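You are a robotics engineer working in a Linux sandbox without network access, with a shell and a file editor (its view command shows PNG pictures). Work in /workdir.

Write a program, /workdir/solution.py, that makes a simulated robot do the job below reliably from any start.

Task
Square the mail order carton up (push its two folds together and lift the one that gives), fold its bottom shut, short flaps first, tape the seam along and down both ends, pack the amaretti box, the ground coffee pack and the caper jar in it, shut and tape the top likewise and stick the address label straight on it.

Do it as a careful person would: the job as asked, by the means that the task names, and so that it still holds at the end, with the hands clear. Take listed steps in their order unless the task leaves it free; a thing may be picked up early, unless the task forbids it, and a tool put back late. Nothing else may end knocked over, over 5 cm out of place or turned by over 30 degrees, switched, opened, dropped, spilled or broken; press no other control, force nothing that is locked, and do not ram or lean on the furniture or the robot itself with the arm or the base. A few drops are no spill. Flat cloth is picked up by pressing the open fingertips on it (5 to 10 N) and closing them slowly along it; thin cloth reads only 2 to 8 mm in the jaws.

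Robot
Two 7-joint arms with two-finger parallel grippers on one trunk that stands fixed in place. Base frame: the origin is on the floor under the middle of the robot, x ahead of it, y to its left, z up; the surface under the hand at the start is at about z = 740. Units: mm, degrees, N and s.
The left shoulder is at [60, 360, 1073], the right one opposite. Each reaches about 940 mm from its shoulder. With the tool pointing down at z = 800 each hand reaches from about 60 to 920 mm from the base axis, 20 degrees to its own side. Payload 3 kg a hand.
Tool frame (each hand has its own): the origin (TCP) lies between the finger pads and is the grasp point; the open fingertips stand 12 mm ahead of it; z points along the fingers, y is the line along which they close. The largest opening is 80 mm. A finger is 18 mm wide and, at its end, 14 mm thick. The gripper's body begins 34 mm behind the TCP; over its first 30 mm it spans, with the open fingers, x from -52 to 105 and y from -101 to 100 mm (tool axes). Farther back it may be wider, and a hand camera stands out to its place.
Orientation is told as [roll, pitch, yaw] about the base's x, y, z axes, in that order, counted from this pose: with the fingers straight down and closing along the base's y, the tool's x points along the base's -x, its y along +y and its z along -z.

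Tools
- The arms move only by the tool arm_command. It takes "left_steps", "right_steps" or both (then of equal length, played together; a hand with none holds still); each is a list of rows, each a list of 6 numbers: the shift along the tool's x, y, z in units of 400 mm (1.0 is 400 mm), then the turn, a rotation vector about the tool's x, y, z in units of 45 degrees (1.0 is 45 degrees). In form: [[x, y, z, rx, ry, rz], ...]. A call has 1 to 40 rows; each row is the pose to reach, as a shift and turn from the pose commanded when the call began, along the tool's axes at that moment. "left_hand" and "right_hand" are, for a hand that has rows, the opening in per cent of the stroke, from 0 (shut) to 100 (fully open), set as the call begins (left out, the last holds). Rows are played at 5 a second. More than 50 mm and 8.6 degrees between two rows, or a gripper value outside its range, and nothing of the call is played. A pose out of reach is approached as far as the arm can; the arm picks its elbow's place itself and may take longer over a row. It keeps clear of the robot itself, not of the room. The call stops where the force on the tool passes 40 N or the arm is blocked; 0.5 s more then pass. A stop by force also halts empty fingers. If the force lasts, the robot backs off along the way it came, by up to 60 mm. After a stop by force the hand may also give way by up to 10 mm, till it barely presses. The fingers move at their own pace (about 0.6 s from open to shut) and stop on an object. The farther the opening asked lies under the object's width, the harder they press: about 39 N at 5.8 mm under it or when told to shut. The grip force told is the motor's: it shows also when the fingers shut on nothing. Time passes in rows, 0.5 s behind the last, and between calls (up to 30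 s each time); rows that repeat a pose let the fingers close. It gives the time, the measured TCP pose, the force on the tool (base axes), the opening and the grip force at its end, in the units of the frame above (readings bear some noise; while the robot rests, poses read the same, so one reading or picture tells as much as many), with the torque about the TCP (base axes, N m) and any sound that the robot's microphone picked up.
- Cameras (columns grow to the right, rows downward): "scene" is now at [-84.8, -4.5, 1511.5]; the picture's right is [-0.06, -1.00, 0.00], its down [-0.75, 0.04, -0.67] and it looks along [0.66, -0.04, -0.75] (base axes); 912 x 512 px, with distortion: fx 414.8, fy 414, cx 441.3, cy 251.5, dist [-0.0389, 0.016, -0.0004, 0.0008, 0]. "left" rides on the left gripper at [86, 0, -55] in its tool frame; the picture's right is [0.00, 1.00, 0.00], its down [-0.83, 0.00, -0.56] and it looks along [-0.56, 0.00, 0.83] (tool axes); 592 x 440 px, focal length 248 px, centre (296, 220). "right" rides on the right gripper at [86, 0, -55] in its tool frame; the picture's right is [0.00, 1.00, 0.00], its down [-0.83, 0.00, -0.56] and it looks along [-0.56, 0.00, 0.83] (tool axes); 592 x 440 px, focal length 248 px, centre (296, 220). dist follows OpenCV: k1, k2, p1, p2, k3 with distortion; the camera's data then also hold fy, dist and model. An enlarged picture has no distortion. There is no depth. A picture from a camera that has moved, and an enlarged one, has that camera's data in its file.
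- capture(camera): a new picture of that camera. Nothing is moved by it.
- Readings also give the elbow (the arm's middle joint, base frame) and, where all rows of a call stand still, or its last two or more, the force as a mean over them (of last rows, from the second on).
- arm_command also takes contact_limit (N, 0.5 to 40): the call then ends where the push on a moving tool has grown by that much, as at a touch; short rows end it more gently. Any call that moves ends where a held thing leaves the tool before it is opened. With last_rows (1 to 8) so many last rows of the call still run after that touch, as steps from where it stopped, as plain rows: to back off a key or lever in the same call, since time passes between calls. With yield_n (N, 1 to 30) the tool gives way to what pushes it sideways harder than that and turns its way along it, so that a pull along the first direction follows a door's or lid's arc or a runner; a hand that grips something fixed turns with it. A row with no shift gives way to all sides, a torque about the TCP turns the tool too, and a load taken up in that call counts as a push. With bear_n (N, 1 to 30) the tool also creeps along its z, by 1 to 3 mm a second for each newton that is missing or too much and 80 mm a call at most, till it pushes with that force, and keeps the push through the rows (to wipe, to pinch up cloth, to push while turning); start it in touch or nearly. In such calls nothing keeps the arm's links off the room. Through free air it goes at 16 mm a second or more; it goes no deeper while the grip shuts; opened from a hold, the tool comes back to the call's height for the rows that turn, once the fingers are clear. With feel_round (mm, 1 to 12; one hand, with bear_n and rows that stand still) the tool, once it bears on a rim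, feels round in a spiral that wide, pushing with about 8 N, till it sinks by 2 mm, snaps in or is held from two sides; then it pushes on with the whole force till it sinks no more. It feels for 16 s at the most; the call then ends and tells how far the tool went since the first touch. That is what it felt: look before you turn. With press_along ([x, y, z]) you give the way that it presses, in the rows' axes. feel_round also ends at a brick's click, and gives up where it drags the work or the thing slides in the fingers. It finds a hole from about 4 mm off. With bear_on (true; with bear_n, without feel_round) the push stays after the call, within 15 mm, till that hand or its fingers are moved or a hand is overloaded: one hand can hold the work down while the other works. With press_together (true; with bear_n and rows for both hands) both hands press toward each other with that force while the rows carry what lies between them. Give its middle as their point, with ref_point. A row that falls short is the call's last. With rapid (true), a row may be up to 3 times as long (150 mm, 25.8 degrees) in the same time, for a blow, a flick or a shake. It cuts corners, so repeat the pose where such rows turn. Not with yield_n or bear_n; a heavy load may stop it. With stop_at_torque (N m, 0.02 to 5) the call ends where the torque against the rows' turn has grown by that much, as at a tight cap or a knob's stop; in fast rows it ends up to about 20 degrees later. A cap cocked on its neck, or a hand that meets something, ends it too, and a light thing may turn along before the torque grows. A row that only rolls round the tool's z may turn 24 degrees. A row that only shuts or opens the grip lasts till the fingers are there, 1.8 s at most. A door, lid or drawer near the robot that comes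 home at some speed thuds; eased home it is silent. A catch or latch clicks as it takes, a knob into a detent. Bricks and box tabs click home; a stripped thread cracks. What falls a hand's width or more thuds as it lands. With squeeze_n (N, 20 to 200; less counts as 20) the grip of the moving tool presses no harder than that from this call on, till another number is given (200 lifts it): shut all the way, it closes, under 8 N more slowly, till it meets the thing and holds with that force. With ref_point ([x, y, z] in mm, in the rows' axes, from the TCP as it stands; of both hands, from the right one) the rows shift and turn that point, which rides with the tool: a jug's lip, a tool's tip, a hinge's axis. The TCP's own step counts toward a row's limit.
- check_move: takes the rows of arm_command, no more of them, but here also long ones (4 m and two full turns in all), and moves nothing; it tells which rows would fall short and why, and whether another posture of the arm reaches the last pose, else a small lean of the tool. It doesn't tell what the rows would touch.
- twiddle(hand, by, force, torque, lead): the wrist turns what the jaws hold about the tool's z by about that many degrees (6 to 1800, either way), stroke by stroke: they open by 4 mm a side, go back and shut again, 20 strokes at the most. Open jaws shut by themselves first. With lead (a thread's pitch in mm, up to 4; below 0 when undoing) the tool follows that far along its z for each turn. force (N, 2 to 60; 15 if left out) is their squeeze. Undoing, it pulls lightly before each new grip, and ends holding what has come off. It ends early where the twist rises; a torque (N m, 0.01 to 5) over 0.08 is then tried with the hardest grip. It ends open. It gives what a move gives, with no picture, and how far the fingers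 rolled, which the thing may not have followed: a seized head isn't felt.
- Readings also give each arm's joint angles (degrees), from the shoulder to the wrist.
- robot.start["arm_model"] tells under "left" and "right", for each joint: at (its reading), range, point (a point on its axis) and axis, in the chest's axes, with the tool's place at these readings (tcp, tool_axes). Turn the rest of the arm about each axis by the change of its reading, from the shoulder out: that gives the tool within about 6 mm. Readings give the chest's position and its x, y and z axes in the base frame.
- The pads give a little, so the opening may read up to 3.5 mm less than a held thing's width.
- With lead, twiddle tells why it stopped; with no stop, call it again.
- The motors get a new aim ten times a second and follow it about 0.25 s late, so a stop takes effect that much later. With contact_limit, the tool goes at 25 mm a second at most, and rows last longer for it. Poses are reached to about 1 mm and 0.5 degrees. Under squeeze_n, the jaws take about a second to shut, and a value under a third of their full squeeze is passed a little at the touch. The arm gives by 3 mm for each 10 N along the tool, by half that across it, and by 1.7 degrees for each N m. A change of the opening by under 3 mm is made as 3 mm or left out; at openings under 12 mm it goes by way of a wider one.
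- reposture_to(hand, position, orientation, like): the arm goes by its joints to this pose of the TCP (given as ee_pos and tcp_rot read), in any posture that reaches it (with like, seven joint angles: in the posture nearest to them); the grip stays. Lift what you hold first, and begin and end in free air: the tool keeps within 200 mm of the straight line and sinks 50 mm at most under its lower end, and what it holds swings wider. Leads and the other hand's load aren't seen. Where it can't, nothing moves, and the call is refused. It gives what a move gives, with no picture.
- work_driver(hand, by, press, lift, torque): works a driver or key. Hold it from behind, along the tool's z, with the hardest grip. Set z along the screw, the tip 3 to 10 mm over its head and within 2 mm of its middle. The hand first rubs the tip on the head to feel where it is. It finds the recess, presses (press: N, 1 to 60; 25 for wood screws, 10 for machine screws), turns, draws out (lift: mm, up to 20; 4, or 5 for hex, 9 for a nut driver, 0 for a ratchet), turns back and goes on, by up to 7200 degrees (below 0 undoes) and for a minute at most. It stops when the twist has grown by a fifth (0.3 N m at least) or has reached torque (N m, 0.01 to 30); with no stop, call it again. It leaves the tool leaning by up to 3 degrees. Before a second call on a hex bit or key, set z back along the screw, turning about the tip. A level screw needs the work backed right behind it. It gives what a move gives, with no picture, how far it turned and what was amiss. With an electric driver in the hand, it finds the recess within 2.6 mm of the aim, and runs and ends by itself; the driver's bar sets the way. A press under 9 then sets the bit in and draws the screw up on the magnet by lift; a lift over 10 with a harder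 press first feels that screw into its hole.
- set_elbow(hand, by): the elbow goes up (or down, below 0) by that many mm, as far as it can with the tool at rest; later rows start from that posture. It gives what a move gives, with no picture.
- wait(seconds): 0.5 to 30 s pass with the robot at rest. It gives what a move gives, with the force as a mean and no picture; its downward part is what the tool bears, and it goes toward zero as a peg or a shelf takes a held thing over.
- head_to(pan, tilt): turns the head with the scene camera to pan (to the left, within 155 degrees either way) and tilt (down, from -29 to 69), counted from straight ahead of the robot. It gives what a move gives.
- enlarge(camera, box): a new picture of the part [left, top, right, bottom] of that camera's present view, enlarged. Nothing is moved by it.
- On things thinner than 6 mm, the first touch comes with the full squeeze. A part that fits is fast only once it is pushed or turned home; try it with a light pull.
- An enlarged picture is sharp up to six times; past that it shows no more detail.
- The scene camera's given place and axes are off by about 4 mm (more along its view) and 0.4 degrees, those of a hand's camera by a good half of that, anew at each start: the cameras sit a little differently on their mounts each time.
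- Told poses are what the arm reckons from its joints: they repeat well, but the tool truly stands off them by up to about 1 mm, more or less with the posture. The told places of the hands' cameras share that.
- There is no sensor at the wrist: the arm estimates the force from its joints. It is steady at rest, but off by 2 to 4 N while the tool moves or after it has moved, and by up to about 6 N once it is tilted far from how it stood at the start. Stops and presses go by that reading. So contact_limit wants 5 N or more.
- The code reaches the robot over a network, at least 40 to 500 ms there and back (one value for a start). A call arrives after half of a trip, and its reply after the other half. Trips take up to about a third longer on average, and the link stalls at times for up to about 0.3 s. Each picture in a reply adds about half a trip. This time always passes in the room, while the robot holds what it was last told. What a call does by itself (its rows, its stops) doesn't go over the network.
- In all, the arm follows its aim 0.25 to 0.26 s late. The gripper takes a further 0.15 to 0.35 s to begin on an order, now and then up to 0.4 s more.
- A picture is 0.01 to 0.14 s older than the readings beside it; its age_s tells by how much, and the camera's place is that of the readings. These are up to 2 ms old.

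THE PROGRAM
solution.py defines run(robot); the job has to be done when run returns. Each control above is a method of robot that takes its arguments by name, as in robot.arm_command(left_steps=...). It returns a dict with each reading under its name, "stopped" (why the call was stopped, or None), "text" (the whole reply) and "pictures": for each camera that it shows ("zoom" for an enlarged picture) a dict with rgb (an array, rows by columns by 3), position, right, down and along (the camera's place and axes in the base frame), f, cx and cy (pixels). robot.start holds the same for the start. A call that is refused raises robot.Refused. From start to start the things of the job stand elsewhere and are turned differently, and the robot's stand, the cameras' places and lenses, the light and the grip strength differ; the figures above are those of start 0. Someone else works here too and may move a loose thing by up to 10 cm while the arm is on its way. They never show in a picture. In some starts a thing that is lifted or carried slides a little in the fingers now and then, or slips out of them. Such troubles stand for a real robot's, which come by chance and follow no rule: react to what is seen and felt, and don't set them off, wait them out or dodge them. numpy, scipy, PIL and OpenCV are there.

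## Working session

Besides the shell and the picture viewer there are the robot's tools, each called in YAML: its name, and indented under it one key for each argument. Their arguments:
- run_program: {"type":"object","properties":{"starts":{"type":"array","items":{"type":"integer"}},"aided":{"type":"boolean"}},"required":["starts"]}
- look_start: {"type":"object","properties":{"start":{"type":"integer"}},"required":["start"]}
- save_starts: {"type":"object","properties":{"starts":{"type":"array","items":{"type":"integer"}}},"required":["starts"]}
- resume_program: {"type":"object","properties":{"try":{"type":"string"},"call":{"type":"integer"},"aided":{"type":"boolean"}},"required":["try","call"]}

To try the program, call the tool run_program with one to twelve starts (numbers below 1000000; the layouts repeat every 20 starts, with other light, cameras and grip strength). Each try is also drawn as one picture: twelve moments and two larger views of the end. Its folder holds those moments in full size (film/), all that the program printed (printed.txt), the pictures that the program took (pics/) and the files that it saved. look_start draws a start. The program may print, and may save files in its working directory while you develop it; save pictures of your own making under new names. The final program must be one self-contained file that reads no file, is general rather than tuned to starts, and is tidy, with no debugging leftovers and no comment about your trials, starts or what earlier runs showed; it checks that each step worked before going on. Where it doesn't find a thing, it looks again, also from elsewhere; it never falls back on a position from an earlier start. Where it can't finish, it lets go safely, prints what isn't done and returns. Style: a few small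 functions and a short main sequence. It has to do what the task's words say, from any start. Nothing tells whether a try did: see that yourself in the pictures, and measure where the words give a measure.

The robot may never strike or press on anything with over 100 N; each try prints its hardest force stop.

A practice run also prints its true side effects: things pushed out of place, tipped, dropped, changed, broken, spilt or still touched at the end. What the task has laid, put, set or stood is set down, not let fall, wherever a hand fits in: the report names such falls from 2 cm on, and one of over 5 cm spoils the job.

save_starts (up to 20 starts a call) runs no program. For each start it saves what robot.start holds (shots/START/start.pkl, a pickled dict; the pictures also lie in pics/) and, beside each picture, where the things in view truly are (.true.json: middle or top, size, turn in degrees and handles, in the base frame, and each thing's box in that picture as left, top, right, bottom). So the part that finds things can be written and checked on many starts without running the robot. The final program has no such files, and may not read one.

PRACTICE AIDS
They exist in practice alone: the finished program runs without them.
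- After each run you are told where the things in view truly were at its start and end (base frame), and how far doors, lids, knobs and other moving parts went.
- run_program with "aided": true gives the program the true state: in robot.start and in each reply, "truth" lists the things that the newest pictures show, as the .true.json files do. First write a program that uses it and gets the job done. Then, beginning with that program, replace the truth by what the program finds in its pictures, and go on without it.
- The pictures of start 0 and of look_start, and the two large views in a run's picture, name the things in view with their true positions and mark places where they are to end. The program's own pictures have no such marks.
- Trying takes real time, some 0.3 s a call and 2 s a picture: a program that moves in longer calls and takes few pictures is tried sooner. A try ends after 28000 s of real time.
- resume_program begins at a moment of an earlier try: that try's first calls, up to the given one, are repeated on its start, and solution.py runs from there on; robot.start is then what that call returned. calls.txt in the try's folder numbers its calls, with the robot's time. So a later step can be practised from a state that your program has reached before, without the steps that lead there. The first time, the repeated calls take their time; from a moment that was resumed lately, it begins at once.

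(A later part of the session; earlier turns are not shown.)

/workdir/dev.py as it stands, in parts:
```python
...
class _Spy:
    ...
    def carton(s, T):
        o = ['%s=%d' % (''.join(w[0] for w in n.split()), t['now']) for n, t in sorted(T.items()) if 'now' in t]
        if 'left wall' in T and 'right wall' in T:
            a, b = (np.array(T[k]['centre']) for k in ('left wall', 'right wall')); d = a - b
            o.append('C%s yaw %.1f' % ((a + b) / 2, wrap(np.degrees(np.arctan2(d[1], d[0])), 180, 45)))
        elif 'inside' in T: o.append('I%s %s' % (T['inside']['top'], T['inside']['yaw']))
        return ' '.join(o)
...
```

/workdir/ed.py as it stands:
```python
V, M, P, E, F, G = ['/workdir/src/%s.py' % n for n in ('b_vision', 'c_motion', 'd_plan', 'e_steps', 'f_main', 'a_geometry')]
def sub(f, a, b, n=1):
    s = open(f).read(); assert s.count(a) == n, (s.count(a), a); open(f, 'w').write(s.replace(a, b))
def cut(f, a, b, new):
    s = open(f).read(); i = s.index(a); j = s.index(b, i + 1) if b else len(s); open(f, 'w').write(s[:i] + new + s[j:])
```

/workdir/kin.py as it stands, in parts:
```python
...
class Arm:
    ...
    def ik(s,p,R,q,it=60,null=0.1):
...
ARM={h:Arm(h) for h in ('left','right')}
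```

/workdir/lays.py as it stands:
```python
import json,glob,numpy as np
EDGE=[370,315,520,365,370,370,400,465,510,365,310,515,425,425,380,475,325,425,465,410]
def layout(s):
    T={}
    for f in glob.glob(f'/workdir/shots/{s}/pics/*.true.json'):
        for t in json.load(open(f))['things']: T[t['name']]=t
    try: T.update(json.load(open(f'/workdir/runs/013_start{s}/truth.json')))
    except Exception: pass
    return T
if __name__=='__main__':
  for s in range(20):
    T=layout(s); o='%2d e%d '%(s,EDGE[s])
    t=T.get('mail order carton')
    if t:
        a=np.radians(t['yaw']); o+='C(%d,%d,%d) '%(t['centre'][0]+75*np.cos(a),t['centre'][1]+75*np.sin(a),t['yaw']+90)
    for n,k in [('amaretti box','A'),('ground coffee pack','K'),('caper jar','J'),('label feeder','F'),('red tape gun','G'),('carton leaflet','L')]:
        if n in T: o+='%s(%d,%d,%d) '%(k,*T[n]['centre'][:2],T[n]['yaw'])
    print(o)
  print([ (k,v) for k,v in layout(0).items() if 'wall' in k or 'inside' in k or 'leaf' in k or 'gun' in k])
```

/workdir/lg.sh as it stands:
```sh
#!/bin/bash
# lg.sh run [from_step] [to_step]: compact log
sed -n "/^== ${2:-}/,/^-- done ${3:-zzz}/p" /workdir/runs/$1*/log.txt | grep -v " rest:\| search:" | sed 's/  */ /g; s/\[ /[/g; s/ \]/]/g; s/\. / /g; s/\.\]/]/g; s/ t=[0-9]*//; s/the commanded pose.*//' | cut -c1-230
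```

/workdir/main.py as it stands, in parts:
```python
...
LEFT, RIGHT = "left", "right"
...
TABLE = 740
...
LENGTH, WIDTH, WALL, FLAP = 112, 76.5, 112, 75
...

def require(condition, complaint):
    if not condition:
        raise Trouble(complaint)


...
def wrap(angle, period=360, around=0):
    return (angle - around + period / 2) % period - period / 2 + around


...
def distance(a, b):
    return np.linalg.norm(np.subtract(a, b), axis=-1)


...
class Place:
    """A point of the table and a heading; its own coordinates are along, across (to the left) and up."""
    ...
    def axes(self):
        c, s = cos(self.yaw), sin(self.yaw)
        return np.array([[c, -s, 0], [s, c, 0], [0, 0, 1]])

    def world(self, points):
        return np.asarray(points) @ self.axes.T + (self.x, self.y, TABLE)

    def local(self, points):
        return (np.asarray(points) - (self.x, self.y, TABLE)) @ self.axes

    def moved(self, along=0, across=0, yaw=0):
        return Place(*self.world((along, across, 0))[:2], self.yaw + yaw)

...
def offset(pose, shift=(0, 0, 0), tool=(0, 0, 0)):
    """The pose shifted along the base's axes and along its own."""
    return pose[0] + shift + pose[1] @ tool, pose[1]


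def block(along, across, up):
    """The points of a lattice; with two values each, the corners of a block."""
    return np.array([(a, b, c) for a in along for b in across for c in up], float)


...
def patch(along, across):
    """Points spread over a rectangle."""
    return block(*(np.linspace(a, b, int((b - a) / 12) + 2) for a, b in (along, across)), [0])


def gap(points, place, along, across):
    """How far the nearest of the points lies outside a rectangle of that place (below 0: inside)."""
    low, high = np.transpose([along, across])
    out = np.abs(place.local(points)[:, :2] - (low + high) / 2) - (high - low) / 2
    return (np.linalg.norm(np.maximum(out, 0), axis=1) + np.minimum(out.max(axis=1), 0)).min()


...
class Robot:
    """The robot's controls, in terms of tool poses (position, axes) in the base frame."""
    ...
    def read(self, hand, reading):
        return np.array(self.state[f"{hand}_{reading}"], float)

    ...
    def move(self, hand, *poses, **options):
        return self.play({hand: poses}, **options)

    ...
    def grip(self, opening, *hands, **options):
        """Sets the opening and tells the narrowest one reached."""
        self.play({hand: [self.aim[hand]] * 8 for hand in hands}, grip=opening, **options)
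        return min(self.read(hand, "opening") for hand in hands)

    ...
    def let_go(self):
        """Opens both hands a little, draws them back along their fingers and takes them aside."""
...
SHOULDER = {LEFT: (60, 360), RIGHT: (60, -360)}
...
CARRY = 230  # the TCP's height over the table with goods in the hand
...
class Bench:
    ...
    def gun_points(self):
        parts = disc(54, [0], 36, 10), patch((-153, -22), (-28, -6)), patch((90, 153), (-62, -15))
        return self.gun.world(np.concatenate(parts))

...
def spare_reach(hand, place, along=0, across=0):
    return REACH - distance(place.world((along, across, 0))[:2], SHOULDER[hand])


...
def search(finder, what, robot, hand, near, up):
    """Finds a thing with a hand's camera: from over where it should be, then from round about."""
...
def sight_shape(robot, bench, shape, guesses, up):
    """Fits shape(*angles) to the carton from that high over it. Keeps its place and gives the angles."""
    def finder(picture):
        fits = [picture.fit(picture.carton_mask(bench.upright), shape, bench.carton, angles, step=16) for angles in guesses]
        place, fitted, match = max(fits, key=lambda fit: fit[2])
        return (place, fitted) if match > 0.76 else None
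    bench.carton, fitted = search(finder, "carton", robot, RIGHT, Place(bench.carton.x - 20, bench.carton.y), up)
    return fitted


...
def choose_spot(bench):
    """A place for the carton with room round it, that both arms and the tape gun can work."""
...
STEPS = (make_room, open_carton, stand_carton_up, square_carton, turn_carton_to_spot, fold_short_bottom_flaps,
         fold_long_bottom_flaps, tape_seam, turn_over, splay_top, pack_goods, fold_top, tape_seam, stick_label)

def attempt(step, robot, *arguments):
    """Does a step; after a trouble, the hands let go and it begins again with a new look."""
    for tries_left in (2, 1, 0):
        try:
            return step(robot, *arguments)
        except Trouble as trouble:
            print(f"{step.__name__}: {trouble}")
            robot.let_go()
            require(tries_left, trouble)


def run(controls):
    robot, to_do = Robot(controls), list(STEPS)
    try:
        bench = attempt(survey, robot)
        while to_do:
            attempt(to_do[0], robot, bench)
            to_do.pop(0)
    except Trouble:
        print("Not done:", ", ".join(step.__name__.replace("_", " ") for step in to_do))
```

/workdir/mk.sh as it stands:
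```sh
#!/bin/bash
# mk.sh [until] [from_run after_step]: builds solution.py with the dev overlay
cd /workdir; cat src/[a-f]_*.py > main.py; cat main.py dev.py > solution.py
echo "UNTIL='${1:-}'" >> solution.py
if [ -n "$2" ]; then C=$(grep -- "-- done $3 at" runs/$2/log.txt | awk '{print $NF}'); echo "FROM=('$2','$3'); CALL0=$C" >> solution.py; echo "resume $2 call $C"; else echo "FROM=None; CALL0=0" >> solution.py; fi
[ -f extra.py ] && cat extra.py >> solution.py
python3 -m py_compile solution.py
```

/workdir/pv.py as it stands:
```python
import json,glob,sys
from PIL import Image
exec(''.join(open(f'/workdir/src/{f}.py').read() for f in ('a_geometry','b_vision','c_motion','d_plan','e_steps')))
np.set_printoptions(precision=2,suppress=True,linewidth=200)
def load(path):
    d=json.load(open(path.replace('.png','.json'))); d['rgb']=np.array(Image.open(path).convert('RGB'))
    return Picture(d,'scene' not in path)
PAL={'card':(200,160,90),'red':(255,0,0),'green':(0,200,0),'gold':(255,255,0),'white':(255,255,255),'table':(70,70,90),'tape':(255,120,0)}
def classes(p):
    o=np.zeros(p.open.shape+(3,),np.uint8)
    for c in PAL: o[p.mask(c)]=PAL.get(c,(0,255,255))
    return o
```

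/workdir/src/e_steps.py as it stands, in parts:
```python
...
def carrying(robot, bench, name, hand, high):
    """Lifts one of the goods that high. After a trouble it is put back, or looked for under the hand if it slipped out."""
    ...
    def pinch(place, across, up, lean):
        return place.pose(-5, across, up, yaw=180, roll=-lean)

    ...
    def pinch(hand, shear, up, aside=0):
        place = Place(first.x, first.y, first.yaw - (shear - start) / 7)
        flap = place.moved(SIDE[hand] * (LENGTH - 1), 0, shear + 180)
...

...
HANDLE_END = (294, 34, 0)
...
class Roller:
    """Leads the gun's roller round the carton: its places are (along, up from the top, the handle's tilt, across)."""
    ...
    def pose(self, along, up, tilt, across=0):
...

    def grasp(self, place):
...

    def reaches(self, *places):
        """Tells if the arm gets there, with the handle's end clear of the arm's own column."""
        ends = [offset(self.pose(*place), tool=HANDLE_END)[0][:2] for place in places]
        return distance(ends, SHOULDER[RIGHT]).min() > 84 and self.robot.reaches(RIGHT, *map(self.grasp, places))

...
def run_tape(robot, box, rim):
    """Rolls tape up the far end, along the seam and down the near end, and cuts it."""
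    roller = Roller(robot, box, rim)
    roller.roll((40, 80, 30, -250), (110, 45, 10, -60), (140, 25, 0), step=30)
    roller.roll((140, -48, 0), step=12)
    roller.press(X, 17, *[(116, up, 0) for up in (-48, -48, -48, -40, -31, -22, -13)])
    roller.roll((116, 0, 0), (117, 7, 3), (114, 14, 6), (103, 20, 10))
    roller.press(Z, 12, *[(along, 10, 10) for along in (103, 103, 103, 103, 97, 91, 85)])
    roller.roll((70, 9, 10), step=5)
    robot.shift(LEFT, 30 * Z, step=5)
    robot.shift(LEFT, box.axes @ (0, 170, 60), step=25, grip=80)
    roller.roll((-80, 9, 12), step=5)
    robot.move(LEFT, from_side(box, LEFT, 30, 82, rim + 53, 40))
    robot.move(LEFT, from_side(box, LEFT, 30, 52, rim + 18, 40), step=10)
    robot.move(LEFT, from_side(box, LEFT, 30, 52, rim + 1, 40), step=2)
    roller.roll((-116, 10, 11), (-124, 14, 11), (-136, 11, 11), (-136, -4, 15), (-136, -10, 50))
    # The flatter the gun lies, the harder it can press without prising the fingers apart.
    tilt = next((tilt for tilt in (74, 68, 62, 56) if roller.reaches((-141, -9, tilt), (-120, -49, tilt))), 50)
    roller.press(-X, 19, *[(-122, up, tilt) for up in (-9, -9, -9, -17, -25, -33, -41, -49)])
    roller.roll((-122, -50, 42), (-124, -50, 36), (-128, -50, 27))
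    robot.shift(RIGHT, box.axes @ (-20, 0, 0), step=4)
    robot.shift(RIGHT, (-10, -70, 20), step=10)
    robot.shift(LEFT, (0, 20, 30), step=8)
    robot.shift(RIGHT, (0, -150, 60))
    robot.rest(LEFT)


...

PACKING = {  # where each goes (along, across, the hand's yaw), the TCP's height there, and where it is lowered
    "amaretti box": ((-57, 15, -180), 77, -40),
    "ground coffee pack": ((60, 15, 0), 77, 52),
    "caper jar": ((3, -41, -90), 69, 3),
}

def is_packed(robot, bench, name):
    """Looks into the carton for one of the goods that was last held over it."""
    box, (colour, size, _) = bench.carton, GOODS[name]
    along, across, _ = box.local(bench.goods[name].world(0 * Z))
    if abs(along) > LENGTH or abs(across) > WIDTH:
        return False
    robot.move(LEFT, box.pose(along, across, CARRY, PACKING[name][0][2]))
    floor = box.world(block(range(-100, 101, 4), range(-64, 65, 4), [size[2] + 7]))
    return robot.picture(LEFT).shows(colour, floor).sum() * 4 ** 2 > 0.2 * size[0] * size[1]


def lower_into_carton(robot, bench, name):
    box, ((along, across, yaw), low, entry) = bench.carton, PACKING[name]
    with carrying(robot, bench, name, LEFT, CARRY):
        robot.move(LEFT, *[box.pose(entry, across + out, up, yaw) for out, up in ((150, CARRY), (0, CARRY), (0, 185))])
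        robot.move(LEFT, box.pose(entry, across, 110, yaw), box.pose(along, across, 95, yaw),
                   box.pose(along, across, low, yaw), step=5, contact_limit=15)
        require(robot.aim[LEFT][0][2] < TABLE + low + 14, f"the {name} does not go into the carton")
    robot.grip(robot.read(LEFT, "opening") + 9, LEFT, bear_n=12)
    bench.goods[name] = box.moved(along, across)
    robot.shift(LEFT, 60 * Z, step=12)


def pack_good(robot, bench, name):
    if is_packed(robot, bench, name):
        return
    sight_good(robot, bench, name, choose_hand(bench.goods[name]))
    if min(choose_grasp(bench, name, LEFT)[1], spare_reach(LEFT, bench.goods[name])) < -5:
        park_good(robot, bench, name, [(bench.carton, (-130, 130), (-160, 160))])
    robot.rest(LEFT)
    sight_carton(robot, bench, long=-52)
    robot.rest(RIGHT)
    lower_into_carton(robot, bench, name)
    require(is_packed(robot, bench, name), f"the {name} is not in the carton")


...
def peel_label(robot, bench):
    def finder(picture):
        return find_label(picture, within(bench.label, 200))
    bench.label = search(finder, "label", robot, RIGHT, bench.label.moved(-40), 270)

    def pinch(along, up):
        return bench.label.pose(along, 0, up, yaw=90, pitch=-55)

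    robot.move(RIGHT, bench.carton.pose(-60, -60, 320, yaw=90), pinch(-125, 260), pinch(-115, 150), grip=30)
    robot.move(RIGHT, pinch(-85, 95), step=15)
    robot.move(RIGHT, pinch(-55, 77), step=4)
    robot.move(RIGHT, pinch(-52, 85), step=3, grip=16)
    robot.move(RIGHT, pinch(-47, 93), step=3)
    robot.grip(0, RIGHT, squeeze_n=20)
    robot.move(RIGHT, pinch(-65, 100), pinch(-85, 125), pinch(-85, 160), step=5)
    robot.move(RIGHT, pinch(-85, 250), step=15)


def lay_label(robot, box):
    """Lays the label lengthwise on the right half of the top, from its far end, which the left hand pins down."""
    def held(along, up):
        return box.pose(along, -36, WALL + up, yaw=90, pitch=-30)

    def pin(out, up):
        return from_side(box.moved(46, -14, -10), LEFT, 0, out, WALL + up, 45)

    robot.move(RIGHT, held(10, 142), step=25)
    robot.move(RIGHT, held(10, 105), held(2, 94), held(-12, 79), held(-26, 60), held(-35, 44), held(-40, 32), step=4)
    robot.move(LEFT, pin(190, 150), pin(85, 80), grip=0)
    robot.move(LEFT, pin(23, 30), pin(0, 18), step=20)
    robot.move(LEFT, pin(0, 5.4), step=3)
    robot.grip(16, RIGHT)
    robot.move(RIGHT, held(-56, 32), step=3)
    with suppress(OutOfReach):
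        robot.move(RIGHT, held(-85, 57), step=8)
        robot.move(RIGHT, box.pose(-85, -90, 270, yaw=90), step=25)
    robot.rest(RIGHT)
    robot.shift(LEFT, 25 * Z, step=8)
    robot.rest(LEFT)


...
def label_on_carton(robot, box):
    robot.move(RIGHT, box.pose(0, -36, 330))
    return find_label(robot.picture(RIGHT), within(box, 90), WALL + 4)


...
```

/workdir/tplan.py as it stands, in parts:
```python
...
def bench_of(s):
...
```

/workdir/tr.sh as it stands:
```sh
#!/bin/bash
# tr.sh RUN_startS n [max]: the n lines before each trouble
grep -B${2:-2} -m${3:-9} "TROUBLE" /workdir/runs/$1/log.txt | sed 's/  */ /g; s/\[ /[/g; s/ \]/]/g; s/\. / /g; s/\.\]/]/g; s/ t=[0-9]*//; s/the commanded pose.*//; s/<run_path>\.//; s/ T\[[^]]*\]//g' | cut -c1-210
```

```bash
cd /workdir && cat tspot.py t9.py
```

```text
exec(open('tplan.py').read().split("if __name__")[0])
import pickle
for s in range(20):
    b=bench_of(s); st=pickle.load(open('shots/%d/start.pkl'%s,'rb'))
    import glob; fs=sorted(glob.glob('runs/0[6-9]*_start%d/after_make_room.pkl'%s))
    if fs: d=pickle.load(open(fs[-1],'rb')); b.leaflet=d['leaflet']; b.gun=Place(*d['gun']); b.label=Place(*d['label'])
    spot=choose_spot(b); feeder,gun=b.feeder_points(),b.gun_points()
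    print(s,'*'*bool(fs),spot.x,spot.y,round(spot.yaw),np.round([distance(spot.world((-390,-195,0))[:2],SHOULDER[RIGHT]),min(spare_reach(LEFT, spot, 53, 15), spare_reach(LEFT, spot, 0, -43)),spare_reach(LEFT,spot,189)+55,spare_reach(RIGHT,spot,189)+35,spot.x-b.front-90,gap(b.leaflet, spot, (-165, 165), (-120, 120)),gap(feeder, spot, (-115, 115), (-215, 215)), gap(feeder, spot, (0, 190), (-40, 40)),gap(gun, spot, (-100, 100), (-190, 190))]).astype(int))
from pv import *
from kin import ARM
a=ARM['right']
for lab in (Place(790,-16,25),Place(896,-59,2),Place(682,85,11),Place(597,54,-14),Place(803,166,-2)):
  for pitch in (-55,-45):
    pose=lab.pose(-55,0,77,yaw=90,pitch=pitch); out=[]
    for q3 in (-90,-60,-30,0,30,60,90):
        q,e,P=a.ik(*pose,[30-q3*.7,30,q3,90,0,60,-90],150,0.0)
        out.append((P[3][2],e,q,P))
    out=[o for o in out if o[1]<1]; out.sort(key=lambda o:-o[0])
    print(lab,pitch)
    for o in out[:1]+out[-1:]: print('   elbow',o[3][3].round(),'wrist',o[3][4].round(),o[2].round())
```

```bash
cd /workdir && ./tr.sh 073_start21 6; for s in 20 21 22 23 31 36 38 39; do echo $s; grep -h "push .* at (-122, -49" runs/073_start$s/log.txt; done; cat tplan.py | head -30
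```

```text
[447] using_gun:1099 r p[250.1 -452.9 1101] r[78 34 -5] F[-2 -4 -9.3] o22.0 g42 e1397 
[448] return_gun:1079 r p[539.9 -766.6 799.2] r[0 -18 34] F[-1.1 -2.5 -5.1] o22.0 g42 e1278 
[449] return_gun:1080 r p[539.5 -766.7 769.5] r[0 -18 34] F[0.2 -2.1 -2.4] o22.0 g42 e1261 
[450] release_gun:1054 r p[539.5 -766.6 769.3] r[0 -18 34] F[-1.5 -1 -1.3] o52.0 g0 e1260 
[451] release_gun:1055 r p[539.2 -766.3 829.1] r[0 -18 34] F[0.8 -0.3 -0.5] o52.0 g0 e1294 
[452] rest:466 r p[448.1 -561 1099.3] r[0 0 0] F[0.8 -1.7 1.6] o52.0 g0 e1397 [-34 -21 6 136 2 64 -29] 
!! TROUBLE Trouble: the arm was stopped: stopped in row 6 (right hand): the arm was blocked; 
20
   push 6.4 at (-122, -49, 74) [ 1.5  0.  -1.5]
   push 6.3 at (-122, -49, 56) [0.7 0.  5.4]
21
   push 6.0 at (-122, -49, 56) [0.1 0.  0.3]
   push 7.7 at (-122, -49, 50) [-2.7  0.   3.2]
22
   push 7.0 at (-122, -49, 74) [1.4 0.  2.2]
23
   push 7.1 at (-122, -49, 74) [-2.5  0.   0. ]
   push 7.4 at (-122, -49, 74) [-0.7  0.  -0.4]
31
   push 8.0 at (-122, -49, 68) [-0.2  0.   0.1]
   push 9.6 at (-122, -49, 74) [1.9 0.  0.8]
36
   push 5.2 at (-122, -49, 74) [-3.2  0.   1.5]
   push 5.4 at (-122, -49, 74) [-4.2  0.   4.5]
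38
   push 7.2 at (-122, -49, 74) [-4.1  0.   1.2]
   push 4.7 at (-122, -49, 50) [-1.7  0.   1.3]
39
   push 6.1 at (-122, -49, 74) [ 0.2  0.  -0.1]
   push 5.2 at (-122, -49, 50) [0.4 0.  5.6]
import time
exec(''.join(open(f'/workdir/src/{f}.py').read() for f in ('a_geometry','b_vision','c_motion','d_plan','e_steps')))
from lays import *
def bench_of(s):
    T=layout(s); P=lambda n,d=0: Place(*T[n]['centre'][:2],T[n]['yaw']+d)
    c=P('mail order carton').moved(75,0,180) if 'mail order carton' in T else Place(572,-210,33)
    leaf=P('carton leaflet').world(block(np.arange(-210,211,20),[-96],[0])) if 'carton leaflet' in T else block([EDGE[s]+400],range(-500,0,20),[740])
    g=P('red tape gun') if 'red tape gun' in T else Place(c.x+60,c.y-370,10)
    return Bench(EDGE[s],EDGE[s]*0+400 if s!=1 else 318,leaf,c,g,P('address label',90),{n:Place(*P(n).xy,wrap(P(n).yaw,180)) for n in GOODS})
if __name__=='__main__':
  for s in range(20):
    t0=time.time(); b=bench_of(s); b.spot=choose_spot(b); f=choose_flat_place(b,3)
    fixed=np.concatenate([b.feeder_points(),b.gun_points(),b.leaflet])
    zones=opening_zones(b.carton,f); gaps=[int(gap(fixed,*z)) for z in zones]
    zones+=[(b.carton,(-188,188),(-134,134))]+[(place,(-190,190),(-125,125)) for place in between(f,b.spot.moved(yaw=90),4)]
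    o=''; un=list(GOODS)
    while w:=[n for n in un if min(gap(good_points(n,b.goods[n]),*z) for z in zones)<6 or choose_grasp(b,n,LEFT,True)[1]<6 or spare_reach(LEFT,b.goods[n])<6]:
        n=max(w,key=lambda n:choose_grasp(b,n,LEFT,False)[1]); h=choose_hand(b.goods[n]); g,r=choose_grasp(b,n,h,False); p=choose_parking(b,n,h,zones)
        o+=' %s%s r%d s%d->(%d,%d,%d)z%d'%(n[0],'R'*(h==RIGHT),r,distance(g.xy,b.goods[n].xy),p.x,p.y,p.yaw,min(gap(good_points(n,p),*z) for z in zones)); b.goods[n]=p; un.remove(n)
    print(s,'spot',b.spot.xy,'flat (%d,%d,%d)->(%d,%d,%d)'%(b.carton.x,b.carton.y,b.carton.yaw,f.x,f.y,f.yaw),min(gaps[:4]),min(gaps[4:]),'reach',int(spare_reach(LEFT,f,205,0)),int(spare_reach(LEFT,f,0,0)),o,[int(choose_grasp(b,n,LEFT,True)[1]) for n in GOODS],'%.1fs'%(time.time()-t0))
```

```bash
cd /workdir && ./tr.sh 073_start21 13 | head -7; ./lg.sh 073_start21 tape_top | grep -n "saw carton\|held at" | head -3; python3 - <<'EOF'
from pv import *
for name,box,rim in (('21',None,112),):
    import re
    log=open('runs/073_start21/log.txt').read().split('== tape_top')[1]
    m=re.search(r'saw carton \((\S+) (\S+) (\S+)\)',log); box=Place(*map(float,m.groups()))
    r=Roller(None,box,112)
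    for tilt in (74,68,62,56,50):
        for pl in ((-141,-9,tilt),(-120,-49,tilt)):
            e=offset(r.pose(*pl),tool=HANDLE_END)[0]; print(tilt,pl,e,distance(e[:2],SHOULDER[RIGHT]).round(),r.grasp(pl)[0])
EOF
```

```text
[439] run_tape:1173 r p[423.4 -249.3 1052.9] r[36 68 -39] F[-1.4 -4.4 3] o22.0 g42 e1397 
[440] run_tape:1174 l p[506.8 -130.4 914.2] r[0 -40 -73] F[0.1 -0.4 1.5] o80.0 g0 e1282 
[441] run_tape:1175 l p[516 -158.7 879.2] r[0 -40 -73] F[0.2 1.5 2] o80.0 g0 e1254 
[442] run_tape:1176 l p[516.2 -158.2 869.1] r[0 -41 -73] F[-1.2 3.9 15.8] o79.9 g0 e1248 
[443] run_tape:1177 r p[298.9 -286.7 1007] r[68 50 -11] F[-1.6 -6.9 -6.4] o22.0 g42 e1382 
[444] run_tape:1177 r p[262 -298.5 989.7] r[75 38 -6] F[-1.3 -5.3 -7.3] o22.0 g42 e1390 
[446] _pu:1514 r p[251.1 -303.1 981.6] r[78 34 -5] F[-3.2 -5.1 -8.5] o22.0 g42 e1397 
3: saw carton (505.0 -224.2 16.9) [91.8 83.7 44.8] match 0.98
14: held at (507.8 -224.0 15.8) match 0.90
106: saw carton (504.0 -225.8 16.9) [93 104.4 86.9] match 0.98
74 (-141, -9, 74) [ 108.65 -344.62  958.72] 51.0 [ 212.58 -313.04  927.57]
74 (-120, -49, 74) [ 128.74 -338.52  918.72] 72.0 [ 232.67 -306.94  887.57]
68 (-141, -9, 68) [ 121.46 -340.73  986.66] 64.0 [ 221.7  -310.27  944.33]
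68 (-120, -49, 68) [ 141.55 -334.62  946.66] 85.0 [ 241.8  -304.17  904.33]
62 (-141, -9, 62) [ 136.99 -336.01 1013.04] 81.0 [ 232.45 -307.01  959.99]
62 (-120, -49, 62) [ 157.08 -329.91  973.04] 102.0 [ 252.54 -300.9   919.99]
56 (-141, -9, 56) [ 155.07 -330.52 1037.59] 100.0 [ 244.71 -303.28  974.4 ]
56 (-120, -49, 56) [ 175.16 -324.41  997.59] 121.0 [ 264.8  -297.18  934.4 ]
50 (-141, -9, 50) [ 175.51 -324.31 1060.03] 121.0 [ 258.33 -299.14  987.39]
50 (-120, -49, 50) [ 195.6  -318.2  1020.03] 142.0 [ 278.43 -293.04  947.39]
```

```bash
cd /workdir && cat > tnear.py <<'EOF'
from pv import *
import re
rows=[]
for f in sorted(glob.glob(sys.argv[1]+'/log.txt')):
    log=open(f).read()
    for part in log.split('\n== ')[1:]:
        st=part.split('\n')[0]
        if not st.startswith('tape'): continue
        m=re.search(r'saw carton \((\S+) (\S+) (\S+)\)',part); t=re.findall(r'push (\S+) at \(-122, -49, (\d+)\)',part)
        if not m or not t: continue
        box=Place(*map(float,m.groups())); r=Roller(None,box,187 if 'bottom' in st else 112); tilt=int(t[0][1])
        es=[offset(r.pose(*pl),tool=HANDLE_END)[0] for pl in ((-141,-9,tilt),(-120,-49,tilt))]
        g=re.findall(r'o2\d\.\d g(\d+)',part)
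        rows.append((min(distance(e,(60,-360,1073)) for e in es).round(),distance(es[0][:2],(60,-360)).round(),es[0].round(),f[5:-8],st,tilt,t[0][0],g[:1],'blocked' in part))
for r in sorted(rows,key=lambda r:r[0])[:16]: print(*r)
EOF
python3 tnear.py 'runs/07[23]_*'
```

```text
66.0 52.0 [ 111. -374. 1034.] 072_start1 tape_bottom 74 8.0 ['31'] False
108.0 100.0 [ 160. -368. 1113.] 073_start21 tape_bottom 56 6.0 ['42'] False
110.0 102.0 [ 162. -354. 1034.] 072_start19 tape_bottom 74 7.6 ['41'] False
121.0 115.0 [ 172. -337. 1034.] 073_start39 tape_bottom 74 6.1 ['35'] False
122.0 116.0 [ 175. -347. 1034.] 072_start0 tape_bottom 74 9.1 ['39'] False
122.0 121.0 [ 176. -324. 1060.] 073_start21 tape_top 50 7.7 ['42'] True
123.0 116.0 [ 175. -346. 1034.] 073_start36 tape_bottom 74 5.2 ['35'] False
126.0 120.0 [ 179. -344. 1034.] 073_start23 tape_bottom 74 7.1 ['39'] False
127.0 120.0 [ 180. -352. 1034.] 073_start20 tape_bottom 74 6.4 ['27'] False
128.0 121.0 [ 181. -350. 1034.] 072_start16 tape_bottom 74 8.3 ['23'] False
132.0 126.0 [ 172. -303. 1034.] 072_start7 tape_bottom 74 4.5 ['23'] False
141.0 135.0 [ 192. -330. 1034.] 073_start38 tape_bottom 74 7.2 ['36'] False
146.0 140.0 [ 187. -302. 1034.] 072_start15 tape_bottom 74 10.8 ['26'] False
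148.0 142.0 [ 196. -320. 1034.] 072_start18 tape_bottom 74 5.7 ['25'] False
168.0 123.0 [ 156. -284.  959.] 073_start36 tape_top 74 5.4 ['35'] False
179.0 137.0 [ 191. -319.  959.] 072_start7 tape_top 74 4.3 ['24'] False
```

```bash
cd /workdir && cat > tlab.py <<'EOF'
exec(open('tplan.py').read().split("if __name__")[0])
import pickle,glob
from kin import ARM
a=ARM['right']
def boxdist(pts,box):
    l=box.local(pts); o=np.abs(l-(0,0,57))-(114,78,57); return (np.linalg.norm(np.maximum(o,0),axis=1)+np.minimum(o.max(1),0)).min()
for s in range(20):
    b=bench_of(s); fs=sorted(glob.glob('runs/0[6-9]*_start%d/after_make_room.pkl'%s))
    if fs: d=pickle.load(open(fs[-1],'rb')); b.leaflet=d['leaflet']; b.gun=Place(*d['gun']); b.label=Place(*d['label'])
    lab=Place(b.label.x,b.label.y,wrap(b.label.yaw,180)); box=choose_spot(b)
    for shift in range(0, 200, 10):
        there = box.moved(0, -shift); points = there.world(patch((-114, 114), (-78, 78)))
        room = min(gap(points, lab, (-235, -57), (-50, 50)), gap(points, lab, (-150, -57), (-115, 0)))
        gg=gap(b.gun_points(), there, (-114, 114), (-78, 78))
        if room > 10 or gg < 30: break
    o=''
    for pitch in (-55,-45,-35):
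        pose=lab.pose(-55,0,79,yaw=90,pitch=pitch); out=[]
        for q3 in (-60,-30,0,30,60):
            q,e,P=a.ik(*pose,[30-q3*.7,30,q3,90,0,60,-90],100,0.02); out.append((P[3][2]-100*e,e,q,P))
        _,e,q,P=max(out,key=lambda o:o[0])
        def clear(th):
            hand=pose[0]+block(np.arange(-20,21,20),np.arange(-101,102,20.2),(-34,-70,-105))@pose[1].T
            cam=pose[0]+np.r_[block((76,110),(-13,13),(-49,-70)),block([-54],(-16,16),(-46,-83))]@pose[1].T
            return boxdist(np.linspace(P[3],P[4],20),th)-58, min(boxdist(np.linspace(P[4],P[6],5),th)-55,boxdist(np.linspace(P[6],pose[0]-pose[1][:,2]*130,8),th)-46),boxdist(np.r_[hand,cam],th)
        need=next((k for k in range(0,250,10) if min(clear(box.moved(0,-k)))>12),-1)
        o+=' | p%d e%.0f %s need %d'%(pitch,e,np.round(clear(there)).astype(int),need)
    print(s,'lab(%d,%d,%d) box(%d,%d,%d) shift %d gun %d'%(lab.x,lab.y,lab.yaw,box.x,box.y,box.yaw,shift,gg),o,'pinreach %d'%spare_reach(LEFT,there,46,58))
EOF
python3 tlab.py
```

```text
0 lab(726,43,-9) box(550,-170,15) shift 10 gun 252  | p-55 e0 [107  91  28] need 0 | p-45 e0 [103  89  26] need 0 | p-35 e0 [102  87  25] need 0 pinreach 71
1 lab(594,54,-12) box(485,-235,15) shift 0 gun 339  | p-55 e0 [194 182 117] need 0 | p-45 e0 [184 176 114] need 0 | p-35 e0 [173 168 111] need 0 pinreach 79
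2 lab(793,161,-1) box(620,-110,13) shift 0 gun 307  | p-55 e0 [92 95 63] need 0 | p-45 e0 [ 97 100  62] need 0 | p-35 e0 [108 111  63] need 0 pinreach 59
3 lab(681,88,9) box(550,-170,15) shift 0 gun 356  | p-55 e0 [52 55 36] need 0 | p-45 e0 [71 72 36] need 0 | p-35 e0 [87 84 37] need 0 pinreach 79
4 lab(675,29,-22) box(530,-190,15) shift 0 gun 234  | p-55 e0 [149 126  62] need 0 | p-45 e0 [141 121  58] need 0 | p-35 e0 [135 115  54] need 0 pinreach 80
5 lab(696,202,-11) box(550,-170,15) shift 0 gun 176  | p-55 e0 [202 231 186] need 0 | p-45 e0 [200 226 183] need 0 | p-35 e0 [197 224 179] need 0 pinreach 79
6 lab(753,38,-7) box(550,-170,15) shift 10 gun 347  | p-55 e0 [89 75 19] need 10 | p-45 e0 [88 74 17] need 10 | p-35 e0 [90 75 17] need 10 pinreach 71
7 lab(789,-20,8) box(565,-165,15) shift 110 gun 207  | p-55 e0 [59 62 20] need 110 | p-45 e0 [51 54 23] need 60 | p-35 e0 [68 67 31] need 30 pinreach -21
8 lab(825,117,-12) box(610,-120,15) shift 0 gun 373  | p-55 e0 [92 93 47] need 0 | p-45 e0 [96 95 46] need 0 | p-35 e0 [103  99  46] need 0 pinreach 63
9 lab(666,152,0) box(550,-170,15) shift 0 gun 263  | p-55 e0 [157 160 118] need 0 | p-45 e0 [153 156 117] need 0 | p-35 e0 [152 155 115] need 0 pinreach 79
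10 lab(671,138,32) box(530,-185,15) shift 0 gun 239  | p-55 e6 [30 33 62] need 0 | p-45 e0 [67 70 66] need 0 | p-35 e0 [65 68 74] need 0 pinreach 84
11 lab(897,-64,0) box(615,-115,14) shift 190 gun 296  | p-55 e0 [32 35 33] need 170 | p-45 e0 [51 54 38] need 130 | p-35 e0 [72 70 47] need 90 pinreach -90
12 lab(790,16,-24) box(550,-170,15) shift 0 gun 280  | p-55 e0 [99 79 26] need 0 | p-45 e0 [98 79 27] need 0 | p-35 e0 [100  81  28] need 0 pinreach 79
13 lab(753,90,-16) box(550,-170,15) shift 0 gun 307  | p-55 e0 [138 134  75] need 0 | p-45 e0 [134 130  74] need 0 | p-35 e0 [134 127  73] need 0 pinreach 79
14 lab(640,87,0) box(520,-200,15) shift 0 gun 286  | p-55 e0 [118 121  83] need 0 | p-45 e0 [138 134  82] need 0 | p-35 e0 [131 130  80] need 0 pinreach 80
15 lab(790,12,8) box(575,-150,15) shift 90 gun 349  | p-55 e0 [55 58 18] need 90 | p-45 e0 [48 51 21] need 80 | p-35 e0 [68 67 29] need 10 pinreach 0
16 lab(643,144,-20) box(550,-170,15) shift 0 gun 330  | p-55 e0 [217 223 162] need 0 | p-45 e0 [212 215 158] need 0 | p-35 e0 [206 208 154] need 0 pinreach 79
17 lab(598,62,-29) box(515,-220,15) shift 0 gun 210  | p-55 e0 [232 215 156] need 0 | p-45 e0 [223 208 151] need 0 | p-35 e0 [210 199 146] need 0 pinreach 70
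18 lab(789,-14,24) box(565,-160,15) shift 120 gun 240  | p-55 e0 [18 21 42] need 120 | p-45 e0 [34 37 48] need 100 | p-35 e0 [60 59 58] need 70 pinreach -26
19 lab(735,-3,-17) box(550,-170,15) shift 50 gun 271  | p-55 e0 [125 103  39] need 30 | p-45 e0 [118  99  36] need 30 | p-35 e0 [114  96  33] need 30 pinreach 37
```

```bash
cd /workdir && cp -r src src_073 && python3 - <<'EOF'
from ed import *
sub(P,'''    bench.carton, fitted = search(finder, "carton", robot, RIGHT, Place(bench.carton.x - 20, bench.carton.y), up)
''','''    viewpoint = Place(*bench.carton.xy, wrap(bench.carton.yaw, 90)).moved(-55)
    bench.carton, fitted = search(finder, "carton", robot, RIGHT, viewpoint, up)
''')
cut(E,'PACKING = {','def is_packed','''PACKING = {  # for each of the goods: the hand's (along, across, yaw) as it passes the flaps' tips and at the end; its height then
    "amaretti box": ((-38, 15, -180), (-57, 15, -180), 77),
    "ground coffee pack": ((38, 15, 0), (60, 15, 0), 77),
    "caper jar": ((3, -20, -45), (3, -41, -90), 69),
}


''')
sub(E,"robot.move(LEFT, box.pose(along, across, CARRY, PACKING[name][0][2]))","robot.move(LEFT, box.pose(along, across, CARRY, PACKING[name][1][2]))")
cut(E,'def lower_into_carton','def pack_good(','''def lower_into_carton(robot, bench, name):
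    entry, end, low = PACKING[name]

    def at(where, up):
        return bench.carton.pose(*where[:2], up, where[2])

    with carrying(robot, bench, name, LEFT, CARRY):
        robot.move(LEFT, offset(at(entry, CARRY), 150 * Y), at(entry, CARRY), at(entry, 185))
        robot.move(LEFT, at(entry, 135), at(end, 118), at(end, low), step=5, contact_limit=15)
        require(robot.aim[LEFT][0][2] < TABLE + low + 14, f"the {name} does not go into the carton")
    robot.grip(robot.read(LEFT, "opening") + 9, LEFT, bear_n=12)
    bench.goods[name] = bench.carton.moved(*end[:2])
    robot.shift(LEFT, at(end, 118)[0] - at(end, low)[0], step=12)
    robot.move(LEFT, at(entry, 135), at(entry, 185), step=12)


''')
sub(E,"roller.reaches((-141, -9, tilt), (-120, -49, tilt))","roller.reaches((-149, -9, tilt), (-125, -49, tilt))")
sub(E,"distance(ends, SHOULDER[RIGHT]).min() > 84","distance(ends, SHOULDER[RIGHT]).min() > 78")
sub(E,"return bench.label.pose(along, 0, up, yaw=90, pitch=-55)","return bench.label.pose(along, 0, up, yaw=90, pitch=-40)")
cut(E,"    robot.move(RIGHT, pinch(-85, 95), step=15)","    robot.move(RIGHT, pinch(-85, 250)",'''    robot.move(RIGHT, pinch(-83, 99), step=15)
    robot.move(RIGHT, pinch(-53, 80), step=4)
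    robot.move(RIGHT, pinch(-48, 86), step=3, grip=16)
    robot.move(RIGHT, pinch(-41, 100), step=3)
    robot.grip(0, RIGHT, squeeze_n=20)
    robot.move(RIGHT, pinch(-60, 107), pinch(-82, 130), pinch(-85, 160), step=5)
''')
sub(E,"on the right half of the top","on the left half of the top")
sub(E,"return box.pose(along, -36, WALL + up, yaw=90, pitch=-30)","return box.pose(along, 36, WALL + up, yaw=90, pitch=-30)")
sub(E,"box.moved(46, -14, -10)","box.moved(46, 58, -10)")
sub(E,"box.pose(-85, -90, 270, yaw=90)","box.pose(-85, -20, 270, yaw=90)")
sub(E,"robot.move(RIGHT, box.pose(0, -36, 330))","robot.move(RIGHT, box.pose(0, 36, 330))")
sub(G,'''def require(''','''class GivenUp(Exception):
    """A step went wrong time and again."""


def require(''')
cut(F,"def attempt","","""def attempt(step, robot, *arguments):
    \"\"\"Does a step; after a trouble, the hands let go and it begins again with a new look.\"\"\"
    for _ in range(3):
        try:
            return step(robot, *arguments)
        except Trouble as trouble:
            print(f"{step.__name__}: {trouble}")
            robot.let_go()
    raise GivenUp


def run(controls):
    robot, to_do = Robot(controls), list(STEPS)
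    try:
        bench = attempt(survey, robot)
        while to_do:
            attempt(to_do[0], robot, bench)
            to_do.pop(0)
    except GivenUp:
        print("Not done:", ", ".join(step.__name__.replace("_", " ") for step in to_do))
""")
EOF
./lg.sh 073_start23 pack_goods pack_goods | grep -A3 "lower_into" | tail -12; rm -f extra.py; ./mk.sh
```

```text
[319] lower_into_carton:1285 l p[607.7 -132.2 874.3] r[0 0 13] F[2.1 -1.1 -2] T[8 15 -16] o55.8 g0 e1226 
[320] is_packed:1271 l p[608.6 -132.1 967.4] r[0 0 13] F[1 -1.2 -1.4] T[6 -1 -8] o55.8 g0 e1257 
[321] picture left bbf=90 btf=-52 bw=92 fbf=90 ftf=-53 ltf=0 lw=87 rbf=89 rtf=-1 rw=87 C[557.5 -163.5 797] yaw 14.7 
 shows green 0.09 (156)
--
[335] lower_into_carton:1279 l p[576 -200.7 923.3] r[0 0 -76] F[1.7 -2 -3.8] T[20 5 -3] o43.9 g20 e1210 
[336] lower_into_carton:1280 l p[577.1 -202.1 812.7] r[0 -1 -76] F[2.9 -2.7 6.5] T[-25 7 5] o43.9 g19 e1162 
[337] lower_into_carton:1283 l p[577.3 -202.3 810.7] r[0 -1 -76] F[1.8 -2.7 10.4] T[-28 -1 8] o52.8 g0 e1160 
[338] lower_into_carton:1285 l p[575.3 -200.3 863.1] r[0 0 -76] F[0.4 -0.8 -1.8] T[-1 -3 -1] o52.8 g0 e1186 
[339] is_packed:1271 l p[576 -200.3 971.1] r[0 0 -76] F[1.6 -0.6 -2.5] T[-1 -7 -5] o52.8 g0 e1225 
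[340] picture left bbf=90 btf=-53 bw=92 fbf=90 ftf=-52 ltf=0 lw=87 rbf=89 rtf=-1 rw=87 C[558 -163.5 797] yaw 14.8 
 shows gold 0.07 (119)
```

```bash
cd /workdir && python3 - <<'EOF'
from ed import *
sub(E,'''    robot.shift(LEFT, at(end, 118)[0] - at(end, low)[0], step=12)
    robot.move(LEFT, at(entry, 135), at(entry, 185), step=12)
''','''    robot.shift(LEFT, 60 * Z, step=12)
''')
sub(E,"offset(at(entry, CARRY), 150 * Y)","offset(at(entry, CARRY), 150 * bench.carton.axes[:, 1])")
EOF
./mk.sh
```

```text
(no output)
```

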